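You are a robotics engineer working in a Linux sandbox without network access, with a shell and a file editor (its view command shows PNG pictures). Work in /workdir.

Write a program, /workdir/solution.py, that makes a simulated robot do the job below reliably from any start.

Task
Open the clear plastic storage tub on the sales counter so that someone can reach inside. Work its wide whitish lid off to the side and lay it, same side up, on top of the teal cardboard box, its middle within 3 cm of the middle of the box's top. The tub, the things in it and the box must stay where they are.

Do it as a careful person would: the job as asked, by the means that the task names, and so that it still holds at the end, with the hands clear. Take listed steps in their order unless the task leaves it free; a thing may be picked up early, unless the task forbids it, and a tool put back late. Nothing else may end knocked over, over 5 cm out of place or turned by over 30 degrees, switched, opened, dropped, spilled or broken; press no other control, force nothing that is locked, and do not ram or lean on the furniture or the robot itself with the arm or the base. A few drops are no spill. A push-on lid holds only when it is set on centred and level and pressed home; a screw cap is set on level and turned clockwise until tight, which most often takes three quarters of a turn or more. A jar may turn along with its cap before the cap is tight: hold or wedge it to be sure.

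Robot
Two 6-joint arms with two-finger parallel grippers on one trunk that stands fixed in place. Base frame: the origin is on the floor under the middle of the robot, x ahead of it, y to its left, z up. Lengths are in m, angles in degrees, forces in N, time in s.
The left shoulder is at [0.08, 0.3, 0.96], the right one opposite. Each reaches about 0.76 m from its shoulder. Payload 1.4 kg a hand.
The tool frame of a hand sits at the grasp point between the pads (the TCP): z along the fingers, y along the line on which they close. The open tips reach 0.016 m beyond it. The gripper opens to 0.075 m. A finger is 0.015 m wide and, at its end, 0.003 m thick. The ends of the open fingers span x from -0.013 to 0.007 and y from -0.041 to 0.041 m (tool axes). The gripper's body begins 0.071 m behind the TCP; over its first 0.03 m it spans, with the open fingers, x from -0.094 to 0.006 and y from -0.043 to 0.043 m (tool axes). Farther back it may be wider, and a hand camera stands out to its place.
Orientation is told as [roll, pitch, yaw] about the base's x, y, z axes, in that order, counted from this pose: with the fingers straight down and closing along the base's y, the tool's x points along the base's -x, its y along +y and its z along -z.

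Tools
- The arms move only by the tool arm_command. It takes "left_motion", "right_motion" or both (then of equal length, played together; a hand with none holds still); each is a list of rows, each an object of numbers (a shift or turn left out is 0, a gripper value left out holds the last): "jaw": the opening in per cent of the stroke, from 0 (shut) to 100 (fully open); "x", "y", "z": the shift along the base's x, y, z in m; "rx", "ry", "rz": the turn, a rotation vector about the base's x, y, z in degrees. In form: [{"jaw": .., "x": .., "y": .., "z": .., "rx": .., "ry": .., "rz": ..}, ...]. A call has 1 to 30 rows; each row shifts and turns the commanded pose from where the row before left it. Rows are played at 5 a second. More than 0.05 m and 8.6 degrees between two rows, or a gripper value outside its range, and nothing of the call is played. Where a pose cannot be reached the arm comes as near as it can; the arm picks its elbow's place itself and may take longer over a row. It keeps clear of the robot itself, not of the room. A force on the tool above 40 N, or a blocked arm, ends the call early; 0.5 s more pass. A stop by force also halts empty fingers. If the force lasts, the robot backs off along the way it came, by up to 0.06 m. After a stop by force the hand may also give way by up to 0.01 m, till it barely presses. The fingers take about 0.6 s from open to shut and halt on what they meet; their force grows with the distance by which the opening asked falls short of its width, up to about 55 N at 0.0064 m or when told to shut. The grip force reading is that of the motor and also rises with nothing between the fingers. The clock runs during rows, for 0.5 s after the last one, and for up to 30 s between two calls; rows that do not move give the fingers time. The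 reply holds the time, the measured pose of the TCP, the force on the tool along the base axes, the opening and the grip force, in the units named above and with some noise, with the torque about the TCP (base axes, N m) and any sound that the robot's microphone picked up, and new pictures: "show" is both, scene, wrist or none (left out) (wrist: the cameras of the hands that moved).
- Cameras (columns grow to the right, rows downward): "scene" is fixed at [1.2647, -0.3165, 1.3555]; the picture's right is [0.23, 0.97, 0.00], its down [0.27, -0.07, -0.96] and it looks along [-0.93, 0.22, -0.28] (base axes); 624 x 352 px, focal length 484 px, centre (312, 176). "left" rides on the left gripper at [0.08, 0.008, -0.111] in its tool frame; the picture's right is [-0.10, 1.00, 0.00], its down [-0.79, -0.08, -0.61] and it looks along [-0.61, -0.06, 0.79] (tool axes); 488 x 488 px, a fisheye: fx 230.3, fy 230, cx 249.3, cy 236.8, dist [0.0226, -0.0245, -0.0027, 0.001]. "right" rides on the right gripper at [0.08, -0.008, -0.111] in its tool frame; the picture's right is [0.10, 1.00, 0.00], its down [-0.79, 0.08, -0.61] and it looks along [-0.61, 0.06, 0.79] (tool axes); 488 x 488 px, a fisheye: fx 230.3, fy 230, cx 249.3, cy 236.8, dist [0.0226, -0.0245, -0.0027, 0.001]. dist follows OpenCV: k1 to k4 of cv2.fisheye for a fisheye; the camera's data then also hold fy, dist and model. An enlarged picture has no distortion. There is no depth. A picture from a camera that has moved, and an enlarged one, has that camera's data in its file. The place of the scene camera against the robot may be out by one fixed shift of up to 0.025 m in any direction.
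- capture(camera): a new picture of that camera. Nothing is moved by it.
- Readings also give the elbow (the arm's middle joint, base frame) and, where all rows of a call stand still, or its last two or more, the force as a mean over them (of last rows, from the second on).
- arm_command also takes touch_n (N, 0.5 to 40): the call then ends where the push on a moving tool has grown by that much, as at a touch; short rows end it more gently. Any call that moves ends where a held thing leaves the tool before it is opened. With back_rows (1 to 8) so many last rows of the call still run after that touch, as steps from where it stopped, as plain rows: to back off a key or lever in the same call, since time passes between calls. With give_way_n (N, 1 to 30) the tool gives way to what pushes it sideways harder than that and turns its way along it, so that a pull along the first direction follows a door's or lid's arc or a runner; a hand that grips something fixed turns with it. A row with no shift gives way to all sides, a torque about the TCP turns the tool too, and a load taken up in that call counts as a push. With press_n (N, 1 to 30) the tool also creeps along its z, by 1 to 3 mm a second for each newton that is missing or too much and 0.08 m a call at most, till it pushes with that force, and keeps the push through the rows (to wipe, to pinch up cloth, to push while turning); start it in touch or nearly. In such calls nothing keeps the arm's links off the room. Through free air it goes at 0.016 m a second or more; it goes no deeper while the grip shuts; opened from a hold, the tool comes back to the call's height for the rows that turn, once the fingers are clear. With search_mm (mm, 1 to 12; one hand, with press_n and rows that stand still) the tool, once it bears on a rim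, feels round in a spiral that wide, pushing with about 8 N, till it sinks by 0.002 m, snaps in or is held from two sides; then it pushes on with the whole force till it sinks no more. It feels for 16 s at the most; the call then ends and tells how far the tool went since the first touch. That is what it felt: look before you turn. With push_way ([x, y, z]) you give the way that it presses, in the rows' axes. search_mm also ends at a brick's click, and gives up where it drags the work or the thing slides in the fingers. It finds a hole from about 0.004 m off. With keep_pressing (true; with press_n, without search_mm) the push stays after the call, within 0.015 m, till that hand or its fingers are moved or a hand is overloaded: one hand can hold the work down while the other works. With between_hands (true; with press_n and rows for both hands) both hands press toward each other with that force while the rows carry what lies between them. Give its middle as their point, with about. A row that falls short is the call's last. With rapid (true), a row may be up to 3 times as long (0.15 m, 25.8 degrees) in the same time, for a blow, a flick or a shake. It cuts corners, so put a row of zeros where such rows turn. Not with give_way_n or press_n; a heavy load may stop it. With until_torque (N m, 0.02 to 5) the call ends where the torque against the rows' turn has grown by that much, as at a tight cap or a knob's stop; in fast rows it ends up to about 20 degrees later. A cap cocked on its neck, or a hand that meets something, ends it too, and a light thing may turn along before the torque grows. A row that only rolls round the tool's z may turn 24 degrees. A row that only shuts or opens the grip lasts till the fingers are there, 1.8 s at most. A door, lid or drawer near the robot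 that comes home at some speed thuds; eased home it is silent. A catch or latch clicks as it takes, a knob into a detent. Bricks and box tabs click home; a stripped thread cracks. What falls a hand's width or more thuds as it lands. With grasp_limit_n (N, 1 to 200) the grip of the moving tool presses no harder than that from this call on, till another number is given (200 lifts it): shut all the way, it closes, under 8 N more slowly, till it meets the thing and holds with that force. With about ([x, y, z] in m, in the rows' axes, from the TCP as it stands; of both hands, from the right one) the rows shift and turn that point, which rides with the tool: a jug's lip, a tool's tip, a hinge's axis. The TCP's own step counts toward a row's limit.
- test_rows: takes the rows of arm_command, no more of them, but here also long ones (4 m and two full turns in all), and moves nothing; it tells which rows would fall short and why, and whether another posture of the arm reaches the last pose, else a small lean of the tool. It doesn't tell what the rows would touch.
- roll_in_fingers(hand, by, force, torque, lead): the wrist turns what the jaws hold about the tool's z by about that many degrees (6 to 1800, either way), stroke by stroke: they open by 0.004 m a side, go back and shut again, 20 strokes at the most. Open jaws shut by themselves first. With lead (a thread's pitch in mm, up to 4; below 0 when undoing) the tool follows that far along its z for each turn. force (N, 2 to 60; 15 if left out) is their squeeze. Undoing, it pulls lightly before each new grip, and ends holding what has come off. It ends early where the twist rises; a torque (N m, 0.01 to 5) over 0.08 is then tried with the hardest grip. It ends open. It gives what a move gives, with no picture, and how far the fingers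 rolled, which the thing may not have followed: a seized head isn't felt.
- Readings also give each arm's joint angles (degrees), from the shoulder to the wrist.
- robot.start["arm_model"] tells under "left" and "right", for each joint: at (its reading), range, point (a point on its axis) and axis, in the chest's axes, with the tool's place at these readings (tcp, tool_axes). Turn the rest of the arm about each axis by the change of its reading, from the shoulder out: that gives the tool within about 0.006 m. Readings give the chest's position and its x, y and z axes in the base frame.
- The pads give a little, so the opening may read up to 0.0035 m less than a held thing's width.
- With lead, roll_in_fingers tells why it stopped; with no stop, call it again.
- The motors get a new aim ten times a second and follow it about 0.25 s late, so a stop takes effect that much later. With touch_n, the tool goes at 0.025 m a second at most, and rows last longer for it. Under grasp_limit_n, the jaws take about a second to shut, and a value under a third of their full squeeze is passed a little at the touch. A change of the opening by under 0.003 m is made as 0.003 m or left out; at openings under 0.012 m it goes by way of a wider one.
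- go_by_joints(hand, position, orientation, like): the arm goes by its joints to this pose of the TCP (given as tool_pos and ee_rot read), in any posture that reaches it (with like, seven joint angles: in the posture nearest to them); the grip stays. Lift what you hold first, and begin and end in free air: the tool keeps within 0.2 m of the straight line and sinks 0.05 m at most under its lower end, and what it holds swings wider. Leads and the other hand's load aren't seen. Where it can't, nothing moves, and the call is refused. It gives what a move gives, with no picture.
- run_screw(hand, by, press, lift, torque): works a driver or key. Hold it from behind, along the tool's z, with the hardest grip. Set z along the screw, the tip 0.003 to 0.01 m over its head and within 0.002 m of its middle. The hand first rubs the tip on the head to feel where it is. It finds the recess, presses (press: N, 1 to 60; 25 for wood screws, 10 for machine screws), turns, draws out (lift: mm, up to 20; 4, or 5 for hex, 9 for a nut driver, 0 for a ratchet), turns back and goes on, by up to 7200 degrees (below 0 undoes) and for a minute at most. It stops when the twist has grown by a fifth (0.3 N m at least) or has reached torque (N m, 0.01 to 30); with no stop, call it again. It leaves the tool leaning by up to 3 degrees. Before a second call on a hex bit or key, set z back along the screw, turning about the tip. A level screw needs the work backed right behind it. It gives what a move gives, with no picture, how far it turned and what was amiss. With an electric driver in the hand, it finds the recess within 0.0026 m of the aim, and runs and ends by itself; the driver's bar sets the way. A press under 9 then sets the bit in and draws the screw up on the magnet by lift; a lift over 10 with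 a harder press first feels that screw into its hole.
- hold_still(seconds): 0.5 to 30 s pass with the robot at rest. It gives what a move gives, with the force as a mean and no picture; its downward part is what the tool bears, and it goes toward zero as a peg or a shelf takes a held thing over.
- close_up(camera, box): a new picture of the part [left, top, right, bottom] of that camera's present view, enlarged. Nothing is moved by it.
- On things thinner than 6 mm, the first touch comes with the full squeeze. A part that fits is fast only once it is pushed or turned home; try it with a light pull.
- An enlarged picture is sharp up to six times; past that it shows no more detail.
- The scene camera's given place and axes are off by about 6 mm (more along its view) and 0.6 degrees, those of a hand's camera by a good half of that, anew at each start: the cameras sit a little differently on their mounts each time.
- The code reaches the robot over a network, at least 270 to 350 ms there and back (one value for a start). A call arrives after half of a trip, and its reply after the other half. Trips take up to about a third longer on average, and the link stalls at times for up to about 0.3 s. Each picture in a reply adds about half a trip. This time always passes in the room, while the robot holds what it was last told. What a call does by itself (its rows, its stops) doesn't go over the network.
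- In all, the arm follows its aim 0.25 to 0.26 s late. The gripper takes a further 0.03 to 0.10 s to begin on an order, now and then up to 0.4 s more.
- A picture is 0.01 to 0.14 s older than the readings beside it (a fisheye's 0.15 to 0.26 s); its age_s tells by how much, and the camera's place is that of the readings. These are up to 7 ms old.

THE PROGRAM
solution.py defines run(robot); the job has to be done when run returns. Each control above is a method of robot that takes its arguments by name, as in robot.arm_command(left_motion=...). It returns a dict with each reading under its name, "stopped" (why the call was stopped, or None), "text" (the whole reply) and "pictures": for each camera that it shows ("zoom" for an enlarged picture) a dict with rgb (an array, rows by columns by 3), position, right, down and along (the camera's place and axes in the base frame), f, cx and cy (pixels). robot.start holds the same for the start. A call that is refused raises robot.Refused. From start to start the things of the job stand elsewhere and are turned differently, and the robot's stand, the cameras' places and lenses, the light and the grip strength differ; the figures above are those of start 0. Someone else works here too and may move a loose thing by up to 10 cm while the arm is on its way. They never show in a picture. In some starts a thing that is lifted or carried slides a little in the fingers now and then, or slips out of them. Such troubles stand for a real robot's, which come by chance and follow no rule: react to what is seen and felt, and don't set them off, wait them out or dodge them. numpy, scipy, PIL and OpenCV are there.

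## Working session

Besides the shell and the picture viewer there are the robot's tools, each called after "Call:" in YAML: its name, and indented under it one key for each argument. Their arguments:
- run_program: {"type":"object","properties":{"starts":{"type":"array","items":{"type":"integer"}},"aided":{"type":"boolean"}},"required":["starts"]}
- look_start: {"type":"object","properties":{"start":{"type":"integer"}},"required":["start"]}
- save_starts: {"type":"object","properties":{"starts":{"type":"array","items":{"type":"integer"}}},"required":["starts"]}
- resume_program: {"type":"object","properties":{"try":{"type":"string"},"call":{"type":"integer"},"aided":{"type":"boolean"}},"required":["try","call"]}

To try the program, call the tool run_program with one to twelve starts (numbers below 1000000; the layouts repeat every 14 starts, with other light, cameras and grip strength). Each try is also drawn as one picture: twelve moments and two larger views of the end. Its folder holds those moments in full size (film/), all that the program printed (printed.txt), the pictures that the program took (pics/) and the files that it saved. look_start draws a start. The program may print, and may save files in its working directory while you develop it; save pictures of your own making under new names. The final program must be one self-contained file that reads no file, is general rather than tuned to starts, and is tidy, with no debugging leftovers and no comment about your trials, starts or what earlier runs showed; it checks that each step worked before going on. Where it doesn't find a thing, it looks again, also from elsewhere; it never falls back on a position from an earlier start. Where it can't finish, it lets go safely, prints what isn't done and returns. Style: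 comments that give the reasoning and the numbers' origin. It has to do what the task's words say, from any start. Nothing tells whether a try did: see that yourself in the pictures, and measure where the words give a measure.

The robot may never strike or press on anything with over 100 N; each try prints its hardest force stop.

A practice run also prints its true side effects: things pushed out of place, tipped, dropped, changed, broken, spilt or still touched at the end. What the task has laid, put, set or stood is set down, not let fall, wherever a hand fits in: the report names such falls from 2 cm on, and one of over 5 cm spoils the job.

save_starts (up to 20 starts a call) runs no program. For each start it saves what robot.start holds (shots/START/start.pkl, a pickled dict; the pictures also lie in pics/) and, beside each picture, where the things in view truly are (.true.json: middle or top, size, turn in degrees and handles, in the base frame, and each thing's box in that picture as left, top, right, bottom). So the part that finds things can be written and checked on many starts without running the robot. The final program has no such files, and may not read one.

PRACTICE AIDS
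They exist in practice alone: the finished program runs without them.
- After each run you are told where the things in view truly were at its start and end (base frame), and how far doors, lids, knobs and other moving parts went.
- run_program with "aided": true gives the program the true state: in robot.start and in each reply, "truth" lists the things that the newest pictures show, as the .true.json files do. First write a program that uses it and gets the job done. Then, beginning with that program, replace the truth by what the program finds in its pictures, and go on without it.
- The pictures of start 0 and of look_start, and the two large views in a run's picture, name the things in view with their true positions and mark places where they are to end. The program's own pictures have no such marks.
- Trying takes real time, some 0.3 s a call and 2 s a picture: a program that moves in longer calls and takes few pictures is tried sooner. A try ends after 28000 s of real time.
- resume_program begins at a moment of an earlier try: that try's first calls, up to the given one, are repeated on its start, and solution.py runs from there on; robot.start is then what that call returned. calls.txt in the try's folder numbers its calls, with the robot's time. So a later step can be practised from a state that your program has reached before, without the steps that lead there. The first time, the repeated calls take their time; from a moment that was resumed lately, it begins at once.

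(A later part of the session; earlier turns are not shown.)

```bash
cd /workdir && ls . dev runs && wc -l dev/part1.py dev/part2.py && cat dev/part1.py
```

```text
.:
dev
pics
runs
shots
solution.py
start0
tab.py

dev:
aided1.py
base.py
dbg.py
ds.py
e1.py
e2.py
e3.py
e4.py
kin.py
main.py
mont.py
part1.py
part2.py
t1.py
t10.py
t11.py
t12.py
t13.py
t2.py
t3.py
t4.py
t5.py
t6.py
t7.py
t8.py
t9.py
vis.py
vis_old.py

runs:
002_start1
003_start0
004_start0
005_start0
006_start0
007_start0
007_start7
008_start1
008_start10
008_start11
008_start12
008_start13
008_start2
008_start3
008_start4
008_start5
008_start6
008_start8
008_start9
009_start5
013_start11
013_start13
013_start4
013_start6
013_start7
013_start9
014_start13
014_start4
014_start7
014_start9
  369 dev/part1.py
  602 dev/part2.py
  971 total
"""Open the storage tub: take its lid off and lay it on the teal box.

The lid is far wider than the jaws and stands out only 3 mm over the tub, so it
cannot be gripped as it lies. Therefore:

1. The left fingertips press on the lid's middle and draw it off to the side,
   until it overhangs the tub.
2. The right hand, fingers level, takes the overhang by its two faces.
3. It carries the lid over the box, sets it down, lets go and backs away.

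Things are found by fitting their known shapes to the edges in a picture. All
places are kept as the scene camera sees them: its own error is then the same
for lid and box and drops out. Each hand learns how its readings differ from
that frame by looking at the lid with its own camera. Before each step the
program looks afresh and picks the step from what it sees, so a thing that was
moved, or a step that failed, is simply dealt with in the next round.

Lengths are in m, angles in degrees.
"""

from collections import namedtuple
from itertools import product

import cv2
import numpy as np
from scipy.spatial.transform import Rotation


class Trouble(Exception):
    """A step did not work out."""


# ------------------------------------------------------------------ geometry

AXES = np.eye(3)
UP = AXES[2]


def norm(vectors):
    return np.linalg.norm(vectors, axis=-1)


def unit(vectors):
    return vectors / (norm(vectors)[..., None] + 1e-12)


def flat(vector):
    return vector * (1, 1, 0)


def turn(rotation_vector):
    return Rotation.from_rotvec(rotation_vector, degrees=True).as_matrix()


def turn_of(matrix):
    return Rotation.from_matrix(matrix).as_rotvec(degrees=True)


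def about_up(angle):
    return turn(angle * UP)


def heading(vector):
    return np.degrees(np.arctan2(vector[1], vector[0]))


def wrap(angle):
    return (angle + 180) % 360 - 180


def ramp(value, low, high):
    return np.clip((value - low) / (high - low), 0, 1)


def lattice(reach, step):
    """The points of a grid that goes out from zero by reach[i] along axis i."""
    counts = [int(r / step + 1e-6) for r in reach]
    axes = [np.arange(-n, n + 1) * step for n in counts]
    return np.stack(np.meshgrid(*axes), -1).reshape(-1, len(reach))


class Pose:
    """A place and a rotation; a @ b takes b out of a's frame."""

    def __init__(self, pos, rot=AXES):
        self.pos, self.rot = np.array(pos, float), rot

    def __matmul__(self, other):
        return Pose(self.carry(other.pos), self.rot @ other.rot)

    def carry(self, points):
        return self.pos + points @ self.rot.T

    def inverse(self):
        return Pose(-self.pos @ self.rot, self.rot.T)

    def moved(self, shift):
        return Pose(self.pos + shift, self.rot)

    @property
    def yaw(self):
        return heading(self.rot[:, 0])

    @property
    def tilt(self):
        return np.degrees(np.arccos(min(1.0, self.rot[2, 2])))


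# ---------------------------------------------------------------- the things

# Each thing is a block with rounded edges; these are their measured sizes.
Kind = namedtuple("Kind", "name size rounding")
LID = Kind("lid", np.array([0.206, 0.216, 0.011]), 0.004)
TUB = Kind("tub", np.array([0.200, 0.210, 0.110]), 0.020)
BOX = Kind("box", np.array([0.110, 0.170, 0.110]), 0.0015)
LABEL_HEIGHT = 0.030  # a white label covers the foot of the box's two ends
COUNTER = 0.92  # height of the counter's top
LID_LIFT = (TUB.size[2] + LID.size[2]) / 2  # lid's middle over tub's or box's

# A block's twelve edges, each as its direction and the normals of its faces.
EDGES = np.array([(AXES[k], i * AXES[k - 2], j * AXES[k - 1])
                  for k, i, j in product(range(3), (-1, 1), (-1, 1))])


class Thing(Pose):
    """A block at a pose; score (0 to 1) tells how well a picture bore it out."""

    def __init__(self, kind, pose, score=0.0):
        super().__init__(pose.pos, pose.rot)
        self.kind, self.score = kind, score

    def corners(self):
        return self.carry(np.array(list(product((-0.5, 0.5), repeat=3))) * self.kind.size)

    def hides(self, eye, points):
        """Which points lie behind it, or within 5 mm of that."""
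        start, ray = (eye - self.pos) @ self.rot, (points - eye) @ self.rot + 1e-12
        half = self.kind.size / 2 + 0.005
        a, b = (-half - start) / ray, (half - start) / ray
        enters, leaves = np.minimum(a, b).max(-1), np.maximum(a, b).min(-1)
        return (enters < leaves) & (enters < 1) & (leaves > 0)

    def gap(self, points):
        """Seen from above, its least distance from the points; below 0 inside."""
        out = np.abs((points - self.pos) @ about_up(self.yaw))[..., :2] - self.kind.size[:2] / 2
        return np.min(norm(np.maximum(out, 0)) + np.minimum(out.max(-1), 0))


def tub_under(lid):
    return Thing(TUB, Pose(lid.pos - LID_LIFT * UP, about_up(lid.yaw)))


# -------------------------------------------------------------------- seeing

class View:
    """A picture and its camera; correction moves the camera to where it truly is."""

    def __init__(self, picture, correction=Pose((0, 0, 0))):
        self.rgb = cv2.GaussianBlur(np.asarray(picture["rgb"], np.float32), (0, 0), 0.7)
        self.size = np.array(self.rgb.shape[1::-1])
        self.eye = correction.carry(np.array(picture["position"]))
        self.axes = np.array([picture[k] for k in ("right", "down", "along")]) @ correction.rot.T
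        self.focal = np.array([picture["f"], picture.get("fy", picture["f"])])
        self.middle = np.array([picture["cx"], picture["cy"]]) - 0.5
        self.fisheye = picture["dist"] if picture.get("model") == "fisheye" else None

    def project(self, points):
        p = (points - self.eye) @ self.axes.T
        if self.fisheye is None:
            return p[..., :2] / np.maximum(p[..., 2:], 1e-3) * self.focal + self.middle
        angle = np.minimum(np.arctan2(norm(p[..., :2]), p[..., 2]), 1.5)[..., None]
        radius = angle * np.polyval([*self.fisheye[::-1], 1], angle ** 2)
        return unit(p[..., :2]) * radius * self.focal + self.middle

    def shows(self, pixels):
        inside = ((pixels > 2) & (pixels < self.size - 3)).all(-1)
        if self.fisheye is not None:  # its picture is a disc of about 62 degrees
            inside &= norm(pixels - self.middle) < 1.08 * self.focal[0]
        return inside

    def hidden(self, points, things):
        return np.any([np.zeros(points.shape[:-1], bool)]
                      + [thing.hides(self.eye, points) for thing in things], axis=0)

    def pixels_per_m(self, points):
        return self.focal[0] / norm(points - self.eye)

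    def colour(self, pixels):
        row = np.asarray(pixels, np.float32).reshape(-1, 2)
        sheet = np.resize(row, (len(row) // 1024 + 1, 1024, 2))  # remap limits a side's length
        rgb = cv2.remap(self.rgb, sheet, None, cv2.INTER_LINEAR, borderMode=cv2.BORDER_REPLICATE)
        return rgb.reshape(-1, 3)[:len(row)].reshape(*pixels.shape[:-1], 3)

    def outward(self, points, directions, middles):
        """In the picture, the direction across each edge and away from the thing's middle."""
        pixels = self.project(points)
        across = unit(self.project(points + 0.002 * directions) - pixels)[:, ::-1] * (-1, 1)
        return across * np.sign((across * (pixels - self.project(middles))).sum(1) + 1e-9)[:, None]


def white(rgb):
    """The weakest channel: high on lid and tub, low on the brown counter, last to saturate."""
    return rgb.min(-1)


def teal(rgb):
    """0 to 1 by the lead of green over red, which holds in shade as in full light."""
    r, g, b = np.moveaxis(rgb, -1, 0)
    return ramp((g - r) / (g + r + 12), 0.04, 0.14) * (0.5 * g < b) * (b < 1.25 * g + 4)


def edge_points(kind, spacing):
    """Points on the axes of the rounded edges that show well, and their edges' numbers."""
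    half = kind.size / 2 - kind.rounding
    points, numbers = [], []
    for number, (along, a, b) in enumerate(EDGES):
        middle, length = (a + b) * half, 2 * half @ along
        # The lid's underside fades into the tub, and the tub's clear rim hardly shows.
        if kind is LID and middle[2] < 0 or kind is TUB and middle[2] > 0:
            continue
        # The lid's short upright corners tell its distance, so they count as 4 cm of edge.
        count = int(max(length, 0.04) / spacing)
        for share in (np.arange(count) + 0.5) / count - 0.5:
            point = middle + 0.94 * share * length * along
            if kind is BOX and not along[1]:  # on its ends the teal stops at the label
                point[2] = max(point[2], LABEL_HEIGHT - half[2])
            points.append(point)
            numbers.append(number)
    return np.array(points), np.array(numbers)


def sight(kind, points, numbers, eye):
    """For an eye in the thing's frame: which edge points are on the outline, which on a
    crease between two faces in view, and where on the rounding each of them shows."""
    along, a, b = np.moveaxis(EDGES[numbers], 1, 0)
    ray = eye[..., None, :] - points
    on_a, on_b = (ray * a).sum(-1), (ray * b).sum(-1)
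    outline = (on_a > 0) != (on_b > 0)
    crease = (on_a > 0) & (on_b > 0) & ((kind is BOX) | (kind is LID) & (along[:, 2] == 0))
    grazed = np.abs(on_b)[..., None] * a + np.abs(on_a)[..., None] * b
    return outline, crease, points + kind.rounding * unit(np.where(crease[..., None], a + b, grazed))


def standing_out(view, kind, places, rot, others):
    """For each place, how well the thing would stand out from what is around it (up to 1)."""
    points, numbers = edge_points(kind, 0.03)
    outline, crease, shown = sight(kind, points, numbers, (view.eye - places) @ rot)
    place, point = np.nonzero(outline | crease & (kind is LID))
    spots = places[place] + shown[place, point] @ rot.T
    pixels = view.project(spots)
    step = view.outward(spots, EDGES[numbers[point], 0] @ rot.T, places[place])
    step *= 0.007 * view.pixels_per_m(spots)[:, None]  # just over half a step of the grid
    inner, outer = view.colour(pixels - step), view.colour(pixels + step)
    if kind is BOX:
        contrast = teal(inner) - teal(outer)
    else:
        contrast = np.clip(4 * (white(inner) - white(outer)) / (white(inner) + 20), -1, 1)
    contrast[view.hidden(spots, others) | ~view.shows(pixels)] = 0.3  # neither for nor against
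    counts = np.maximum(np.bincount(place, minlength=len(places)), 1)
    return np.bincount(place, contrast, len(places)) / counts


def coloured_right(view, kind, places, others):
    """Whether the thing's top, at each of the places, would have its colour."""
    spots = places[:, None] + np.c_[lattice((1, 1), 1) * 0.28, np.full(9, 0.5)] * kind.size[[0, 0, 2]]
    pixels = view.project(spots)
    rgb = view.colour(pixels)
    if kind is BOX:
        right = teal(rgb) > 0.5
    elif kind is LID:  # bright, pale and even
        shade = white(rgb)
        usual = np.median(shade, axis=1, keepdims=True)
        right = (shade > 70) & (shade > 0.55 * rgb.max(-1)) & (np.abs(shade - usual) < 0.2 * usual)
    else:
        right = True
    return ((right | view.hidden(spots, others)).mean(1) > 0.7) & view.shows(pixels[:, 4])


def edge_strength(view, kind, lines, across, crease):
    """How much each pixel on the lines (run from inside outward) looks like the thing's edge.
    across is half an edge's blur, in pixels. 1 or more is a clear edge."""
    along = unit(across)[..., ::-1] * (-1.5, 1.5)

    def beside(steps):
        return np.mean([view.colour(lines + steps * across + k * along) for k in (-1, 0, 1)], 0)

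    inner, outer = beside(-1), beside(1)
    if kind is BOX:
        within, beyond = teal(beside(-3)), teal(beside(3))
        return norm(inner - outer) / 30 * np.where(crease, 2 * within * beyond, within - beyond)
    top = np.maximum.accumulate(white(beside(-6)), axis=1) + 1
    drop = 10 * (white(inner) - white(outer)) / (top + 20)
    # On a near edge the lid darkens in stages; only the first, off its top, is wanted.
    return drop * np.where(crease, ramp(white(inner) / top, 0.78, 0.93), 1)


def fit(view, guess, expected, spread, others):
    """Pull a guess onto the edges in the picture, by least squares in ever narrower bands."""
    kind = expected.kind
    points, numbers = edge_points(kind, 0.008)
    # Unknowns: shift and turn from the expected pose, and for each of the lid's near edges
    # the height at which its shading sets in (it varies with the light, by about 1.2 mm).
    state = np.r_[guess.pos - expected.pos, turn_of(guess.rot @ expected.rot.T), np.zeros(12)]
    prior = np.r_[spread.x, spread.y, spread.z, spread.tilt, spread.tilt, spread.yaw,
                  np.full(12, 0.0012)] ** -2.0
    steps = np.linspace(-1, 1, 41)
    for band in np.array([12, 9, 7, 5, 12, 9, 7, 5, 4, 3, 3]) / 1000:
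        pose = Pose(expected.pos + state[:3], turn(state[3:6]) @ expected.rot)
        outline, crease, shown = sight(kind, points, numbers, pose.inverse().carry(view.eye))
        used = outline | crease
        shaded = np.eye(12)[numbers[used]] * (crease[used, None] & (kind is LID))
        spots = pose.carry(shown[used]) + np.outer(shaded @ state[6:], UP)
        pixels, scale = view.project(spots), view.pixels_per_m(spots)
        across = view.outward(spots, EDGES[numbers[used], 0] @ pose.rot.T, pose.pos)
        seen = view.shows(pixels) & ~view.hidden(spots, others)

        # Across each edge, take the strongest peak, near ones first.
        span = np.maximum(band * scale, 2.0)
        lines = pixels[:, None] + np.outer(span, steps)[..., None] * across[:, None]
        blur = across * 0.8 * np.maximum(1, scale / 1000)[:, None]
        strength = edge_strength(view, kind, lines, blur[:, None], crease[used, None])
        peaks = strength[:, 1:-1] * (strength[:, 1:-1] >= np.maximum(strength[:, :-2], strength[:, 2:]))
        best = np.argmax(peaks * np.exp(-0.8 * steps[1:-1] ** 2), axis=1)
        trust = np.clip(peaks[np.arange(len(best)), best], 0, 1) * seen
        miss = span * steps[best + 1]

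        moves = [*AXES, *(np.radians(np.cross(axis, spots - pose.pos)) for axis in AXES)]
        slopes = np.transpose([((view.project(spots + 1e-4 * move) - pixels) * across).sum(1) * 1e4
                               for move in moves])
        slopes = np.c_[slopes, shaded * slopes[:, 2:3]]
        change = np.zeros(len(state))
        for share in (0.6, 0.4, 0.3, 0.25):  # points that disagree with the rest fade out
            weight = trust / (1 + ((miss - slopes @ change) / (share * span)) ** 2) ** 2
            change = np.linalg.solve(slopes.T @ (weight[:, None] * slopes) + np.diag(prior),
                                     slopes.T @ (weight * miss) - prior * state)
        state += change

    # The share of the edges in view that were met, less a little for an unlikely pose.
    met = (trust > 0.2) * np.exp(-0.5 * ((miss - slopes @ change) / np.maximum(1, scale / 1000)) ** 2)
    score = met.sum() / max(seen.sum(), 0.4 * len(seen), 1) - 0.03 * np.log1p(prior @ state ** 2 / 4)
    return Thing(kind, Pose(expected.pos + state[:3], turn(state[3:6]) @ expected.rot), score)


# How far a thing may be from where it is expected (standard deviations).
Spread = namedtuple("Spread", "x y z tilt yaw")
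SURE_SCORE = 0.6


def locate(view, expected, spread, others=()):
    """The likely poses of a thing, the best first. others may stand in front of it."""
    kind = expected.kind
    step = 0.008 if max(spread[:3]) < 0.015 else 0.012
    places = expected.pos + lattice(3 * np.array(spread[:3]), step)
    places = places[coloured_right(view, kind, places, others)]
    guesses = [expected]
    if len(places):
        rots = [turn([*tilt, 0]) @ about_up(yaw) @ expected.rot
                for tilt in lattice([2 * spread.tilt] * 2, 5)
                for yaw in lattice([min(2.5 * spread.yaw, 90)], 7)[:, 0]]
        contrast = np.array([standing_out(view, kind, places, rot, others) for rot in rots])
        for rank in np.argsort(-contrast, axis=None)[:3000]:
            guess = Pose(places[rank % len(places)], rots[rank // len(places)])
            if all(norm(guess.pos - known.pos) > 3.5 * step or norm(turn_of(guess.rot @ known.rot.T)) > 20
                   for known in guesses[1:]):
                guesses.append(guess)
            if len(guesses) > 6:
                break
    return sorted((fit(view, guess, expected, spread, others) for guess in guesses),
                  key=lambda thing: -thing.score)
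```

```bash
cd /workdir && cat dev/part2.py
```

```text
# ---------------------------------------------------------------------- arms

def hand_rot(yaw, dip, roll):
    """Fingers towards yaw and dip below the level. At roll 0 the camera is on top;
    at roll 90 it is on the left and the fingers close up and down."""
    return about_up(yaw) @ turn([0, dip - 90, 0]) @ np.diag([-1.0, 1, -1]) @ about_up(roll)


# Where the hands wait, well over everything on the counter and out of each other's way.
# From its place the left camera has tub and box in the half of its view that the hand leaves free.
WAITING = {"left": Pose((0.38, 0.37, 1.28), hand_rot(-20, 35, 0)),
           "right": Pose((0.30, -0.40, 1.16), hand_rot(-10, 50, 20))}


class Chain:
    """An arm's kinematics, in the frame of its readings."""

    def __init__(self, start, hand):
        model = start["arm_model"][hand]
        chest = Pose(start["chest position"], np.transpose(start["chest axes"]))
        self.real = norm(np.array(model["axis"])) > 0.5  # one of the seven readings is no joint
        self.at = np.array(model["at"])[self.real]
        self.limits = np.array(model["range"])[self.real] + (3, -3)
        self.points = chest.carry(np.array(model["point"])[self.real])
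        self.axes = unit(np.array(model["axis"])[self.real] @ chest.rot.T)
        self.tool = chest @ Pose(model["tcp"], Rotation.from_matrix(np.transpose(model["tool_axes"])).as_matrix())

    def forward(self, joints):
        """The tool's pose, and a point on each joint's axis and its direction."""
        link, points, axes = Pose((0, 0, 0)), [], []
        for point, axis, rot in zip(self.points, self.axes, turn(self.axes * (joints - self.at)[:, None])):
            points.append(link.carry(point))
            axes.append(link.rot @ axis)
            link = link @ Pose(point - rot @ point, rot)
        return link @ self.tool, np.array(points), np.array(axes)

    def solve(self, goal):
        """The joint angles for a pose, elbow up and not near stretched; None if there are none."""
        joints = np.array([heading(goal.pos - self.points[0]), 25, 100, 0, 90, 0])
        for _ in range(50):
            tool, points, axes = self.forward(joints)
            error = np.r_[goal.pos - tool.pos, 0.2 * np.radians(turn_of(goal.rot @ tool.rot.T))]
            if norm(error) < 0.0005:
                return joints if joints[2] > 30 else None
            slopes = np.vstack([np.cross(axes, tool.pos - points).T, 0.2 * axes.T])
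            change = np.degrees(np.linalg.solve(slopes.T @ slopes + 1e-4 * np.eye(6), slopes.T @ error))
            joints = np.clip(joints + change * min(1, 25 / np.abs(change).max()), *self.limits.T)
        return None


class Arm:
    """An arm, moved in the scene camera's frame."""

    def __init__(self, robot, hand):
        self.robot, self.hand = robot, hand
        self.chain = Chain(robot.start, hand)
        # From readings to the scene camera's frame. Over the counter these change by
        # only some 4 mm and 1.5 degrees, so one look near the lid will do.
        self.offset, self.twist = np.zeros(3), AXES
        # How far the hand has stayed behind its orders. The joints give about 0.17 N/mm,
        # so this tells a touch far better than the force, which friction swamps.
        self.lag = np.zeros(3)
        self.take_in(robot.start)

    def take_in(self, reply):
        rot = Rotation.from_euler("xyz", reply[self.hand + "_ee_rot"], degrees=True).as_matrix()
        self.read = Pose(reply[self.hand + "_tool_pos"], rot @ np.diag([-1.0, 1, -1]))
        self.joints = np.array(reply[self.hand + "_joint angles"])[self.chain.real]
        self.opening = reply[self.hand + "_finger_gap"]

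    @property
    def pose(self):
        return Pose(self.read.pos + self.offset, self.twist @ self.read.rot)

    def as_read(self, pose):
        return Pose(pose.pos - self.offset, self.twist.T @ pose.rot)

    def correct(self, error):
        """Learn that the hand is truly at error @ pose."""
        true = error @ self.pose
        self.offset, self.twist = true.pos - self.read.pos, true.rot @ self.read.rot.T

    def reaches(self, *poses):
        return all(self.chain.solve(self.as_read(pose)) is not None for pose in poses)

    def view(self):
        picture = self.robot.capture(camera=self.hand)["pictures"][self.hand]
        return View(picture, self.pose @ self.read.inverse())

    def play(self, steps, **jaw):
        """steps: rows of shift and turn."""
        for first in range(0, len(steps), 30):
            part, before = np.array(steps[first:first + 30]), self.read.pos
            rows = [dict(zip(("x", "y", "z", "rx", "ry", "rz"), step.tolist()), **jaw) for step in part]
            reply = self.robot.arm_command(**{self.hand + "_motion": rows})
            self.take_in(reply)
            self.lag += part[:, :3].sum(0) - (self.read.pos - before)
            if reply["stopped"]:
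                raise Trouble(f"the {self.hand} arm was stopped ({reply['stopped']})")

    def set_jaw(self, per_cent):
        self.play(np.zeros((1, 6)), jaw=per_cent)

    def shift(self, shift, spin=(0, 0, 0), pace=0.02):
        """Move straight, by pace and 4 degrees a row at the most."""
        rows = int(np.ceil(max(1, norm(shift) / pace, norm(np.array(spin)) / 4)))
        self.play([np.r_[shift, spin] / rows] * rows)

    def line(self, goal, pace=0.02):
        self.shift(goal.pos - self.pose.pos, turn_of(goal.rot @ self.pose.rot.T), pace)

    def settle(self, goal, within=0.004, pace=0.02):
        """Go straight to a pose, then make up for what sag and friction have left."""
        for _ in range(4):
            self.line(goal, pace)
            if norm(goal.pos - self.pose.pos) < within and norm(turn_of(goal.rot @ self.pose.rot.T)) < 1.5:
                return
        if norm(goal.pos - self.pose.pos) > within + 0.012:
            raise Trouble(f"the {self.hand} hand does not get to its place")

    def swing(self, read_goal, **jaw):
        """A long move, straight in the joints' angles, so that no row is out of reach."""
        goal = self.chain.solve(read_goal)
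        if goal is None:
            raise Trouble(f"a place is out of the {self.hand} arm's reach")
        for count in range(2, 90):
            way = [self.chain.forward(joints)[0] for joints in np.linspace(self.joints, goal, count)]
            steps = np.array([np.r_[b.pos - a.pos, turn_of(b.rot @ a.rot.T)] for a, b in zip(way, way[1:])])
            if norm(steps[:, :3]).max() < 0.04 and norm(steps[:, 3:]).max() < 8:  # under a row's limits
                break
        self.play(steps, **jaw)

    def stand_by(self):
        if norm(WAITING[self.hand].pos - self.read.pos) > 0.04:
            self.swing(WAITING[self.hand])

    def hover(self, goal, jaw):
        """Go to a pose high over the counter; from low down, by way of the waiting place."""
        if self.read.pos[2] < WAITING["right"].pos[2] - 0.07:
            self.stand_by()
        self.swing(self.as_read(goal), jaw=jaw)


# ------------------------------------------------------------------ planning

def border(corners):
    """Points 12 mm apart round a polygon."""
    corners = np.array(corners, float)
    return np.vstack([np.linspace(a, b, int(norm(b - a) / 0.012) + 1, endpoint=False)
                      for a, b in zip(corners, np.roll(corners, -1, 0))])


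# The level hand seen from above, in tool axes: a finger, which widens to one side,
# and the body with camera and wrist. Both reach below the tops of tub and box.
TIP = 0.016  # the fingertips lie this far beyond the tool's point
FINGER = border([(-0.013, 0, TIP), (0.007, 0, TIP), (0, 0, -0.071), (-0.075, 0, -0.071)])
BODY = border([(-0.094, 0, -0.071), (0.006, 0, -0.071), (0.105, 0, -0.085),
               (0.105, 0, -0.21), (0, 0, -0.28), (-0.094, 0, -0.28)])
HAND = np.vstack([FINGER, BODY])
FINGERS = Kind("fingers", np.array([0.06, 0.05, 0.12]), 0)  # a block round them, as they hide the lid
FINGERS_ON_TOOL = Pose((-0.015, 0, -0.04))
LID_RIM = border(np.array([(1, 1, 0), (1, -1, 0), (-1, -1, 0), (-1, 1, 0)]) * LID.size / 2)

GRIP_DEPTH = 0.036  # this much of the pads bears the lid's weight with only a slight droop
OVERHANG = 0.058  # leaves the lower tip 2 cm off the tub, and the lid's middle 4 cm inside the rim
CARRY_HEIGHT = 0.065  # the hand's body, 43 mm deep, then passes 2 cm over tub and box
EASY_YAW = 25  # the right wrist has most room when the fingers point about this way


def tightness(gap, wanted):
    """The cost of a gap that is less than wanted: 1 for 1 cm."""
    return (max(0, wanted - gap) / 0.01) ** 2


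def backed_off(hand, lid):
    """The hand drawn straight back until it is 3 cm clear of the lid."""
    for way in np.arange(0.05, 0.15, 0.005):
        back = hand.moved(-way * unit(flat(hand.rot[:, 2])))
        if lid.gap(back.carry(HAND)) > 0.03:
            break
    return back


def workable(arm, hand, lid):
    return arm.reaches(hand, hand.moved(CARRY_HEIGHT * UP), backed_off(hand, lid))


def choose_set_down(arm, grip, box, tub, yaw_now):
    """Cost and pose of the lid on the box, for a hand at grip in the lid's frame.
    The lid may be turned at will, and shifted by 8 mm of the 30 allowed, to gain room."""
    options = []
    for yaw in range(-45, 96, 5):
        rot = about_up(yaw - heading(grip.rot[:, 2]))
        for way in (np.zeros(3), box.pos - tub.pos, rot @ grip.pos):
            lid = Thing(LID, Pose(box.pos + LID_LIFT * UP + 0.008 * unit(flat(way)), rot))
            hand = (lid @ grip).carry(HAND)
            cost = (2 * tightness(box.gap(hand), 0.025) + tightness(tub.gap(hand), 0.03)
                    + tightness(tub.gap(lid.carry(LID_RIM)), 0.02) + 0.3 * way.any()
                    + ((yaw - yaw_now) / 60) ** 2 + ((yaw - EASY_YAW) / 60) ** 2)
            options.append((cost, lid))
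    options.sort(key=lambda option: option[0])
    return next((option for option in options[:15] if workable(arm, option[1] @ grip, option[1])), None)


def choose_grasp(arm, lid, box, tub):
    """The hand's pose on the lid that leaves most room, here and at the box; None if none fits."""
    options = []
    for side, share, slant in product(range(4), np.linspace(-1, 1, 9), range(-30, 41, 10)):
        deep, wide = np.roll(LID.size[:2], side) / 2 - GRIP_DEPTH
        tip = about_up(lid.yaw + 90 * side) @ (-deep, share * wide, 0)
        yaw = wrap(lid.yaw + 90 * side + slant)
        if not -35 < yaw < 90:
            continue
        rot = hand_rot(yaw, 0, 90)
        hand = Pose(lid.pos + tip - TIP * rot[:, 2], rot)
        lever = abs(tip @ rot[:, 0])  # weight to one side of the narrow fingers twists them
        gaps = tub.gap(hand.carry(HAND)), box.gap(hand.carry(HAND)), lid.gap(hand.carry(BODY))
        if lever < 0.075 and min(gaps) > 0.008:
            cost = sum(map(tightness, gaps, (0.018, 0.035, 0.02)))
            options.append((cost + (lever / 0.06) ** 2 + ((yaw - EASY_YAW) / 40) ** 2, hand, yaw))
    best, least = None, np.inf
    for cost, hand, yaw in sorted(options, key=lambda option: option[0])[:30]:
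        if cost < least and workable(arm, hand, lid):
            set_down = choose_set_down(arm, Pose(lid.pos, about_up(lid.yaw)).inverse() @ hand, box, tub, yaw)
            if set_down and cost + set_down[0] < least:
                best, least = hand, cost + set_down[0]
    return best


def choose_slide(arm, lid, box, tub):
    """Where the lid is to be slid: square to the tub, so that two rims bear it all the way,
    and if that will do towards the robot, where the right hand comes from."""
    towards_robot = unit(flat(arm.chain.points[0] - tub.pos)) - AXES[0]
    for way in sorted((about_up(tub.yaw + 90 * side)[:, 0] for side in range(4)),
                      key=lambda way: -way @ towards_robot):
        slid = Thing(LID, Pose(flat(tub.pos) + OVERHANG * way + lid.pos[2] * UP, about_up(lid.yaw)))
        if box.gap(slid.carry(LID_RIM)) > 0.005 and choose_grasp(arm, slid, box, tub):
            return slid.pos
    raise Trouble("there is no side from which the right hand could take the lid")


# ------------------------------------------------------------------- the job

# At the first look: anywhere in the arms' reach, standing on the counter, any way round.
# The scene camera's place may be 3 cm out, and its axes 0.6 degrees.
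FIRST_GUESS = Pose((0.55, 0, COUNTER + BOX.size[2] / 2))
ANYWHERE = Spread(0.085, 0.19, 0.015, 0.6, 60)
RESTING = Spread(0.012, 0.012, 0.0025, 0.6, 4)  # seen before, so its height is known
HELD = Spread(0.008, 0.008, 0.008, 3, 3)  # known from the arm's readings
BY_HAND = Spread(0.02, 0.02, 0.02, 4, 4)  # seen by a hand whose readings are out
MOVED = 0.045  # someone may shift a thing by 10 cm; the search goes three times this far

FIRST_PRESS = 0.046  # lag for about 8 N: the tips then hold better on the lid than it on the rim
GOOD_ENOUGH = 0.02  # of the 3 cm allowed, leaving 1 cm for the error of seeing
ALLOWED = 0.03
ROUNDS = 8


def surest(things):
    return things[0] if things[0].score > SURE_SCORE else None


class Job:
    def __init__(self, robot):
        self.robot = robot
        self.left, self.right = Arm(robot, "left"), Arm(robot, "right")
        self.lid = self.box = self.tub = None
        self.tub_from_lid = None  # where the tub was in the lid's frame at the last look
        self.grip = None  # while the lid is held: the right hand in the lid's frame
        self.press = FIRST_PRESS
        self.scene = View(robot.start["pictures"]["scene"])

    # -- looking

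    def new_scene(self):
        self.scene = View(self.robot.capture(camera="scene")["pictures"]["scene"])
        return self.scene

    def others(self, kind):
        """What may hide a thing of this kind."""
        things = [thing for thing in (self.lid, self.box) if thing and thing.kind is not kind]
        if self.tub and kind is BOX:
            things.append(self.tub)
        if self.grip:
            things.append(Thing(FINGERS, self.right.pose @ FINGERS_ON_TOOL))
        return things

    def look_closely(self, expected, spread):
        """The thing in an enlarged picture of where it is expected, or None."""
        pixels = self.scene.project(expected.corners())
        low, high = np.maximum(pixels.min(0) - 30, 0), np.minimum(pixels.max(0) + 30, self.scene.size)
        if (high - low).min() < 40:
            return None
        reply = self.robot.close_up(camera="scene", box=[int(v) for v in (*low, *high)])
        return surest(locate(View(reply["pictures"]["zoom"]), expected, spread, self.others(expected.kind)))

    def candidates(self, view, expected, spread):
        others = self.others(expected.kind)
        things = locate(view, expected, spread, others)
        if self.tub is None and expected.kind is LID:
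            # A white cloth on the counter can look just like it, but has no tub under it.
            things.sort(key=lambda lid: -lid.score - 0.5 * standing_out(
                view, TUB, tub_under(lid).pos[None], lid.rot, [lid, *others])[0])
        return things

    def look_widely(self, expected, spread):
        """The thing from the whole scene picture, then enlarged, or None."""
        rough = self.candidates(self.new_scene(), expected, spread)[0]
        if rough.score < SURE_SCORE - 0.2:
            return None
        # The yaw stays free: only the enlarged picture tells the lid's length from its width.
        return self.look_closely(rough, spread._replace(x=0.014, y=0.014, z=min(spread.z, 0.014)))

    def look_from_above(self, expected, spread):
        """The thing as the left camera sees it from its waiting place, or None."""
        self.left.stand_by()
        view = self.left.view()
        for known in (self.lid, self.box):
            if known and known.kind is not expected.kind and self.align(self.left, known, view):
                view = self.left.view()
                break
        return surest(self.candidates(view, expected, Spread(*np.maximum(spread, BY_HAND))))

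    def find(self, expected, spread):
        """Look where the thing should be, then round about, then from elsewhere."""
        wide = spread._replace(x=max(spread.x, MOVED), y=max(spread.y, MOVED), yaw=max(spread.yaw, 15))
        thing = (spread is not ANYWHERE and self.look_closely(expected, spread)
                 or self.look_widely(expected, wide) or self.look_from_above(expected, wide))
        if not thing:
            raise Trouble(f"the {expected.kind.name} is not to be seen")
        return thing

    def align(self, arm, thing, view):
        """Correct an arm by where its camera sees a known thing. False if it does not see it."""
        seen = surest(locate(view, thing, BY_HAND, self.others(thing.kind)))
        if seen:
            arm.correct(thing @ seen.inverse())
        return bool(seen)

    def look_at_box(self):
        if self.off_middle() < 0.06:  # then the lid may hide too much of it to search for it anew
            self.box = self.look_closely(self.box, RESTING) or self.box
        else:
            self.box = self.find(self.box, RESTING)

    def look_at_tub(self):
        """The clear tub shows too faintly to be measured as well as its lid was. So it is
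        taken to be where it was, or to have gone with the lid, unless it plainly is not."""
        view, others = self.new_scene(), self.others(TUB)

        def best_near(pose, reach, step):
            places = pose.pos + lattice((reach, reach, 0), step)
            contrast = standing_out(view, TUB, places, pose.rot, others)
            return contrast.max(), Pose(places[contrast.argmax()], pose.rot)

        options = [(best_near(self.tub, 0.006, 0.006)[0], self.tub)]
        if self.tub_from_lid:
            along = self.lid @ self.tub_from_lid
            options.append((best_near(along, 0.006, 0.006)[0] - 0.1, along))
        for yaw in range(-30, 31, 10):
            contrast, pose = best_near(Pose(self.tub.pos, about_up(self.tub.yaw + yaw)), 3 * MOVED, 0.008)
            options.append((contrast - 0.25, pose))
        self.tub = Thing(TUB, max(options, key=lambda option: option[0])[1])

    def look_around(self):
        if self.tub is None:
            self.box = self.find(Thing(BOX, FIRST_GUESS), ANYWHERE)
            self.lid = self.find(Thing(LID, FIRST_GUESS.moved(LID_LIFT * UP)), ANYWHERE)
            self.tub = tub_under(self.lid)
        else:
            self.lid = self.find(self.lid, RESTING)
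            self.look_at_box()
            self.look_at_tub()
        self.tub_from_lid = self.lid.inverse() @ self.tub if self.lid_on_tub() else None

    def confirm(self, thing):
        """Make sure that a thing is still where it was."""
        if norm(self.find(thing, RESTING).pos - thing.pos) > 0.012:
            raise Trouble(f"the {thing.kind.name} has been moved")

    def off_middle(self):
        return norm(flat(self.lid.pos - self.box.pos))

    def lid_on_tub(self):
        return self.tub.gap(self.lid.pos) < 0

    # -- sliding the lid

    def slide_lid(self):
        arm, goal = self.left, choose_slide(self.right, self.lid, self.box, self.tub)
        if norm(goal - self.lid.pos) < 0.005:
            raise Trouble("sliding the lid brings nothing")
        way = unit(goal - self.lid.pos)
        yaw = heading(self.lid.pos - arm.chain.points[0])
        rot, ahead = hand_rot(yaw, 50, 90), about_up(yaw)[:, 0]
        for height in (0.12, 0.16, 0.20):  # from here the camera looks down on the whole lid
            arm.hover(Pose(self.lid.pos + height * UP - 0.06 * ahead, rot), jaw=0)
            if self.align(arm, self.lid, arm.view()):
                break
        else:
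            raise Trouble("the left camera does not see the lid")
        self.confirm(self.lid)

        # A little off the middle on the leading side: there the rims always bear the push.
        spot = self.lid.pos + 0.008 * way + LID.size[2] / 2 * UP
        touch = Pose(spot - TIP * rot[:, 2], rot)
        arm.settle(touch.moved(0.045 * UP), within=0.006)
        self.confirm(self.lid)
        arm.line(touch.moved(0.012 * UP), pace=0.01)
        arm.lag[:] = 0
        try:
            self.press_down(touch, ahead)
            self.draw_lid(goal, way)
        finally:
            # Taking back just the lag lets the fingers come off without pushing the lid on.
            arm.shift(0.01 * UP - arm.lag, pace=0.01)
            arm.shift(0.05 * UP)
            arm.stand_by()

    def press_down(self, touch, ahead):
        arm = self.left
        while -arm.lag[2] < self.press - 0.003:
            if arm.pose.pos[2] < touch.pos[2] - 0.025:
                raise Trouble("the left fingers find no lid")
            # Under load the arm straightens and its tip would creep ahead; the slant undoes that.
            depth = min(0.016, self.press + arm.lag[2])
            arm.shift(-depth * (UP + 0.375 * ahead), pace=0.005)

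    def draw_lid(self, goal, way):
        arm = self.left
        for _ in range(4):
            rest = flat(goal - self.lid.pos)
            if rest @ way < 0.005:
                return
            tip = arm.pose.carry(TIP * AXES[2])
            if self.tub.gap(tip + rest) > -0.018:  # pressing beyond the rim would tip the lid
                return
            arm.shift(rest, pace=0.006)
            drawn = flat(arm.pose.carry(TIP * AXES[2]) - tip)
            seen = self.look_closely(Thing(LID, self.lid.moved(drawn / 2)), RESTING)
            if seen is None:
                self.lid = Thing(LID, self.lid.moved(drawn))
                return
            skid, self.lid = (drawn - (seen.pos - self.lid.pos)) @ way, seen
            if skid > 0.015:
                self.press = min(self.press + 0.012, 0.07)
                return

    # -- moving the lid

    def take_lid(self, hand):
        arm = self.right
        for back, height, dip in ((0.04, 0.16, 10), (0.05, 0.14, 0), (0.08, 0.18, 15)):
            above = Pose(hand.pos + height * UP - back * hand.rot[:, 2],
                         hand_rot(heading(hand.rot[:, 2]), dip, 90))
            if arm.reaches(above):
                arm.hover(above, jaw=70)  # 52 mm: 2 cm of play over and under the lid
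                if self.align(arm, self.lid, arm.view()):
                    break
        else:
            raise Trouble("the right camera does not see the lid")
        self.confirm(self.lid)
        self.look_at_box()
        hand = choose_grasp(arm, self.lid, self.box, self.tub)
        if hand is None:
            raise Trouble("the right hand has no room to take the lid")

        before = backed_off(hand, self.lid)
        arm.line(before.moved(CARRY_HEIGHT * UP))
        arm.settle(before)
        self.confirm(self.lid)
        arm.settle(hand, pace=0.012)
        grip = self.lid.inverse() @ arm.pose
        arm.set_jaw(30)
        arm.set_jaw(0)
        self.grip = grip
        self.check_hold()

    def check_hold(self):
        """The opening reads up to 3.5 mm under the lid's thickness, and near 0 without it."""
        if not 0.005 < self.right.opening < LID.size[2] + 0.006:
            self.grip = None
            raise Trouble("the lid is not between the fingers")

    def look_at_held_lid(self):
        """The lid droops in the fingers and may slide in them: see anew how it is held."""
        self.check_hold()
        expected = Thing(LID, self.right.pose @ self.grip.inverse())
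        self.lid = (self.look_closely(expected, HELD)
                    or self.look_closely(expected, Spread(0.02, 0.02, 0.012, 5, 10)) or expected)
        self.grip = self.lid.inverse() @ self.right.pose

    def lift_lid(self, rest_height):
        arm = self.right
        rise = rest_height + CARRY_HEIGHT - (arm.pose @ self.grip.inverse()).pos[2]
        arm.settle(arm.pose.moved(rise * UP), within=0.01, pace=0.01)
        self.look_at_held_lid()

    def lower_lid(self, place):
        """Bring the lid down on a place until what is under it takes over its weight."""
        arm = self.right
        arm.line((place @ self.grip).moved(0.012 * UP), pace=0.01)
        held_up = 0
        for _ in range(10):
            arm.lag[:] = 0
            arm.shift(-0.006 * UP, pace=0.003)
            held_up = max(0, held_up - arm.lag[2] - 0.001)  # 1 mm a step is only friction
            if held_up > 0.005:
                return
        raise Trouble("nothing takes over the lid's weight")

    def set_lid_on_box(self):
        arm = self.right
        for height in (CARRY_HEIGHT, 0.035):
            choice = choose_set_down(arm, self.grip, self.box, self.tub, heading(arm.pose.rot[:, 2]))
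            if choice is None:
                raise Trouble("the box is out of the right arm's reach")
            place, box = choice[1], self.box
            arm.settle((place @ self.grip).moved(height * UP), within=0.005)
            self.look_at_held_lid()
            self.box = self.find(box, RESTING) if height == CARRY_HEIGHT else box
            if norm(self.box.pos - box.pos) > 0.012:
                raise Trouble("the box has been moved")
        self.lower_lid(place)
        self.look_at_held_lid()
        self.look_at_box()
        if self.off_middle() > GOOD_ENOUGH or self.lid.pos[2] > place.pos[2] + 0.012:
            raise Trouble("the lid has not come down on the box's middle")

    def put_lid_back(self, place):
        self.lift_lid(place.pos[2])
        self.right.settle((place @ self.grip).moved(CARRY_HEIGHT * UP), within=0.006)
        self.look_at_held_lid()
        self.lower_lid(place)

    def withdraw(self):
        """Let go, and take the right hand back and up without touching the lid."""
        arm = self.right
        was = arm.pose
        if self.grip:
            self.lid = Thing(LID, Pose(flat(self.lid.pos) + (self.box.pos[2] + LID_LIFT) * UP, about_up(self.lid.yaw)))
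            self.grip = None
            arm.set_jaw(22)  # a little at first, so that the lid settles softly
            was = was.moved(0.006 * UP)  # the hand sinks by about this as it lets go
        if was.pos[2] < self.lid.pos[2] + 0.04:
            arm.set_jaw(95)
            level = Pose(was.pos, hand_rot(heading(was.rot[:, 2]), 0, 90))
            arm.line(level)
            if self.lid.gap(level.carry(HAND)) < 0.02:
                arm.line(backed_off(level, self.lid).moved(-0.01 * level.rot[:, 2]), pace=0.012)
            arm.shift(0.11 * UP)
        arm.stand_by()

    def move_lid(self, hand):
        try:
            self.take_lid(hand)
            origin = self.lid
            for _ in range(4):
                try:
                    self.lift_lid(origin.pos[2])
                    self.look_at_box()
                    self.look_at_tub()
                    return self.set_lid_on_box()
                except Trouble as trouble:
                    self.check_hold()
                    print(f"Trying again, as {trouble}.")
            self.put_lid_back(origin)
        finally:
            self.withdraw()

    def advance(self):
        """Take the step that is due."""
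        far_enough = not self.lid_on_tub() or norm(flat(self.lid.pos - self.tub.pos)) > OVERHANG - 0.01
        hand = far_enough and choose_grasp(self.right, self.lid, self.box, self.tub)
        if hand:
            self.left.stand_by()
            self.move_lid(hand)
        elif self.lid_on_tub():
            self.slide_lid()
        else:
            raise Trouble("the right hand cannot take the lid where it lies")


def run(robot):
    job = Job(robot)
    off_middle = None
    for rounds_left in reversed(range(ROUNDS)):
        try:
            off_middle = None
            job.look_around()
            off_middle = job.off_middle()
            if off_middle < GOOD_ENOUGH or not rounds_left:
                break
            job.advance()
        except (Trouble, robot.Refused) as trouble:
            print(f"Looking again, as {trouble}.")
    if off_middle is not None and off_middle < ALLOWED:
        print(f"Done: the lid lies on the box, {off_middle * 1000:.0f} mm from its middle.")
    else:
        print("Not done: the lid does not lie on the middle of the box. The hands hold nothing.")
```

```bash
cd /workdir && cat dev/t12.py dev/dbg.py dev/ds.py
```

```text
from main import *
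from ds import load
import time
np.set_printoptions(precision=3,suppress=True,linewidth=200)
class R: pass
r=R(); r.start=load('/workdir/shots/0/start.pkl')
for h in('left','right'):
    a=Arm(r,h); q=a.chain.solve(WAITING[h]); print(h,q)
    for j in np.linspace(a.joints,q,7): print('  ',a.chain.forward(j)[0].carry(np.array([0,0,0.016])))
import json
from dbg import true,shot
import part1,main
for s in range(14):
    st,tr=shot(s); r.start=st; a=Arm(r,'right'); l=Arm(r,'left')
    T={k.name:Thing(k,true(getattr(part1,k.name.upper()),tr)) for k in (LID,BOX,TUB)}
    t0=time.time(); g=choose_slide(a,T['lid'],T['box'],T['tub']); lid=Thing(LID,Pose(g,T['lid'].rot))
    hand=choose_grasp(a,lid,T['box'],T['tub']); grip=lid.inverse()@hand
    c,p=choose_set_down(a,grip,T['box'],T['tub'],heading(hand.rot[:,2])); H=(p@grip)
    yaw=heading(T['lid'].pos-l.chain.points[0]); rot,ahead=hand_rot(yaw,50,90),about_up(yaw)[:,0]
    ok=[l.reaches(Pose(T['lid'].pos+h*UP-0.06*ahead,rot)) for h in(.12,.16,.2)]+[l.reaches(Pose(T['lid'].pos+h*UP,rot)) for h in(.06,-0.05)]
    ok2=[a.reaches(Pose(hand.pos+h*UP-b*hand.rot[:,2],hand_rot(heading(hand.rot[:,2]),d,90))) for b,h,d in ((0.04, 0.16, 10), (0.05, 0.14, 0), (0.08, 0.18, 15))]
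    print(s,g-T['lid'].pos,hand.pos-lid.pos,round(heading(hand.rot[:,2])),'put',round(heading(H.rot[:,2])),f"{c:.1f} gaps {T['box'].gap(H.carry(HAND)):.3f} {T['tub'].gap(p.carry(LID_RIM)):.3f}",np.array(ok+ok2,int),f'{time.time()-t0:.1f}s')
from ds import *
import json
from part1 import *
def draw(view,things,pic=None,col=(255,0,0)):
    im=np.ascontiguousarray((view.rgb if pic is None else pic).astype(np.uint8)).copy()
    for t in things:
        if t is None: continue
        for e in EDGES:
            P=t.carry(((e[1]+e[2])+np.linspace(-1,1,12)[:,None]*e[0])*t.kind.size/2)
            cv2.polylines(im,[np.clip(view.project(P)*16,-1e6,1e6).astype(np.int32)],False,col,1,cv2.LINE_AA,4)
    return im
NAMES={'lid':('storage tub lid',90),'box':('quiz game box',0),'tub':('clear storage tub',90)}
def true(kind,truth):
    n,d=NAMES[kind.name]
    for t in truth:
        if t['name']==n: return Thing(kind,Pose(t['centre'],about_up(t['yaw']+d)))
def shot(s):
    st=load(f'/workdir/shots/{s}/start.pkl'); tr=json.load(open(f'/workdir/shots/{s}/pics/000_scene.true.json'))['things']
    return st,tr
def dyaw(a,b): return (a.yaw-b.yaw+90)%180-90
import pickle,glob,numpy as np,cv2
from PIL import Image,ImageDraw
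def runs(pat='00[78]*'): return sorted(glob.glob(f'/workdir/runs/{pat}/data.pkl'))
def load(f): return pickle.load(open(f,'rb'))
def sheet(ims,out,cols,scale=1,labels=None):
    ims=[cv2.resize(i,None,fx=scale,fy=scale,interpolation=cv2.INTER_AREA) for i in ims]
    h=max(i.shape[0] for i in ims);w=max(i.shape[1] for i in ims)
    M=Image.new('RGB',(w*cols,h*((len(ims)+cols-1)//cols)))
    for k,i in enumerate(ims):
        M.paste(Image.fromarray(i),((k%cols)*w,(k//cols)*h))
        if labels: ImageDraw.Draw(M).text(((k%cols)*w+3,(k//cols)*h+3),str(labels[k]),fill=(255,255,0))
    M.save('/workdir/pics/'+out)
```

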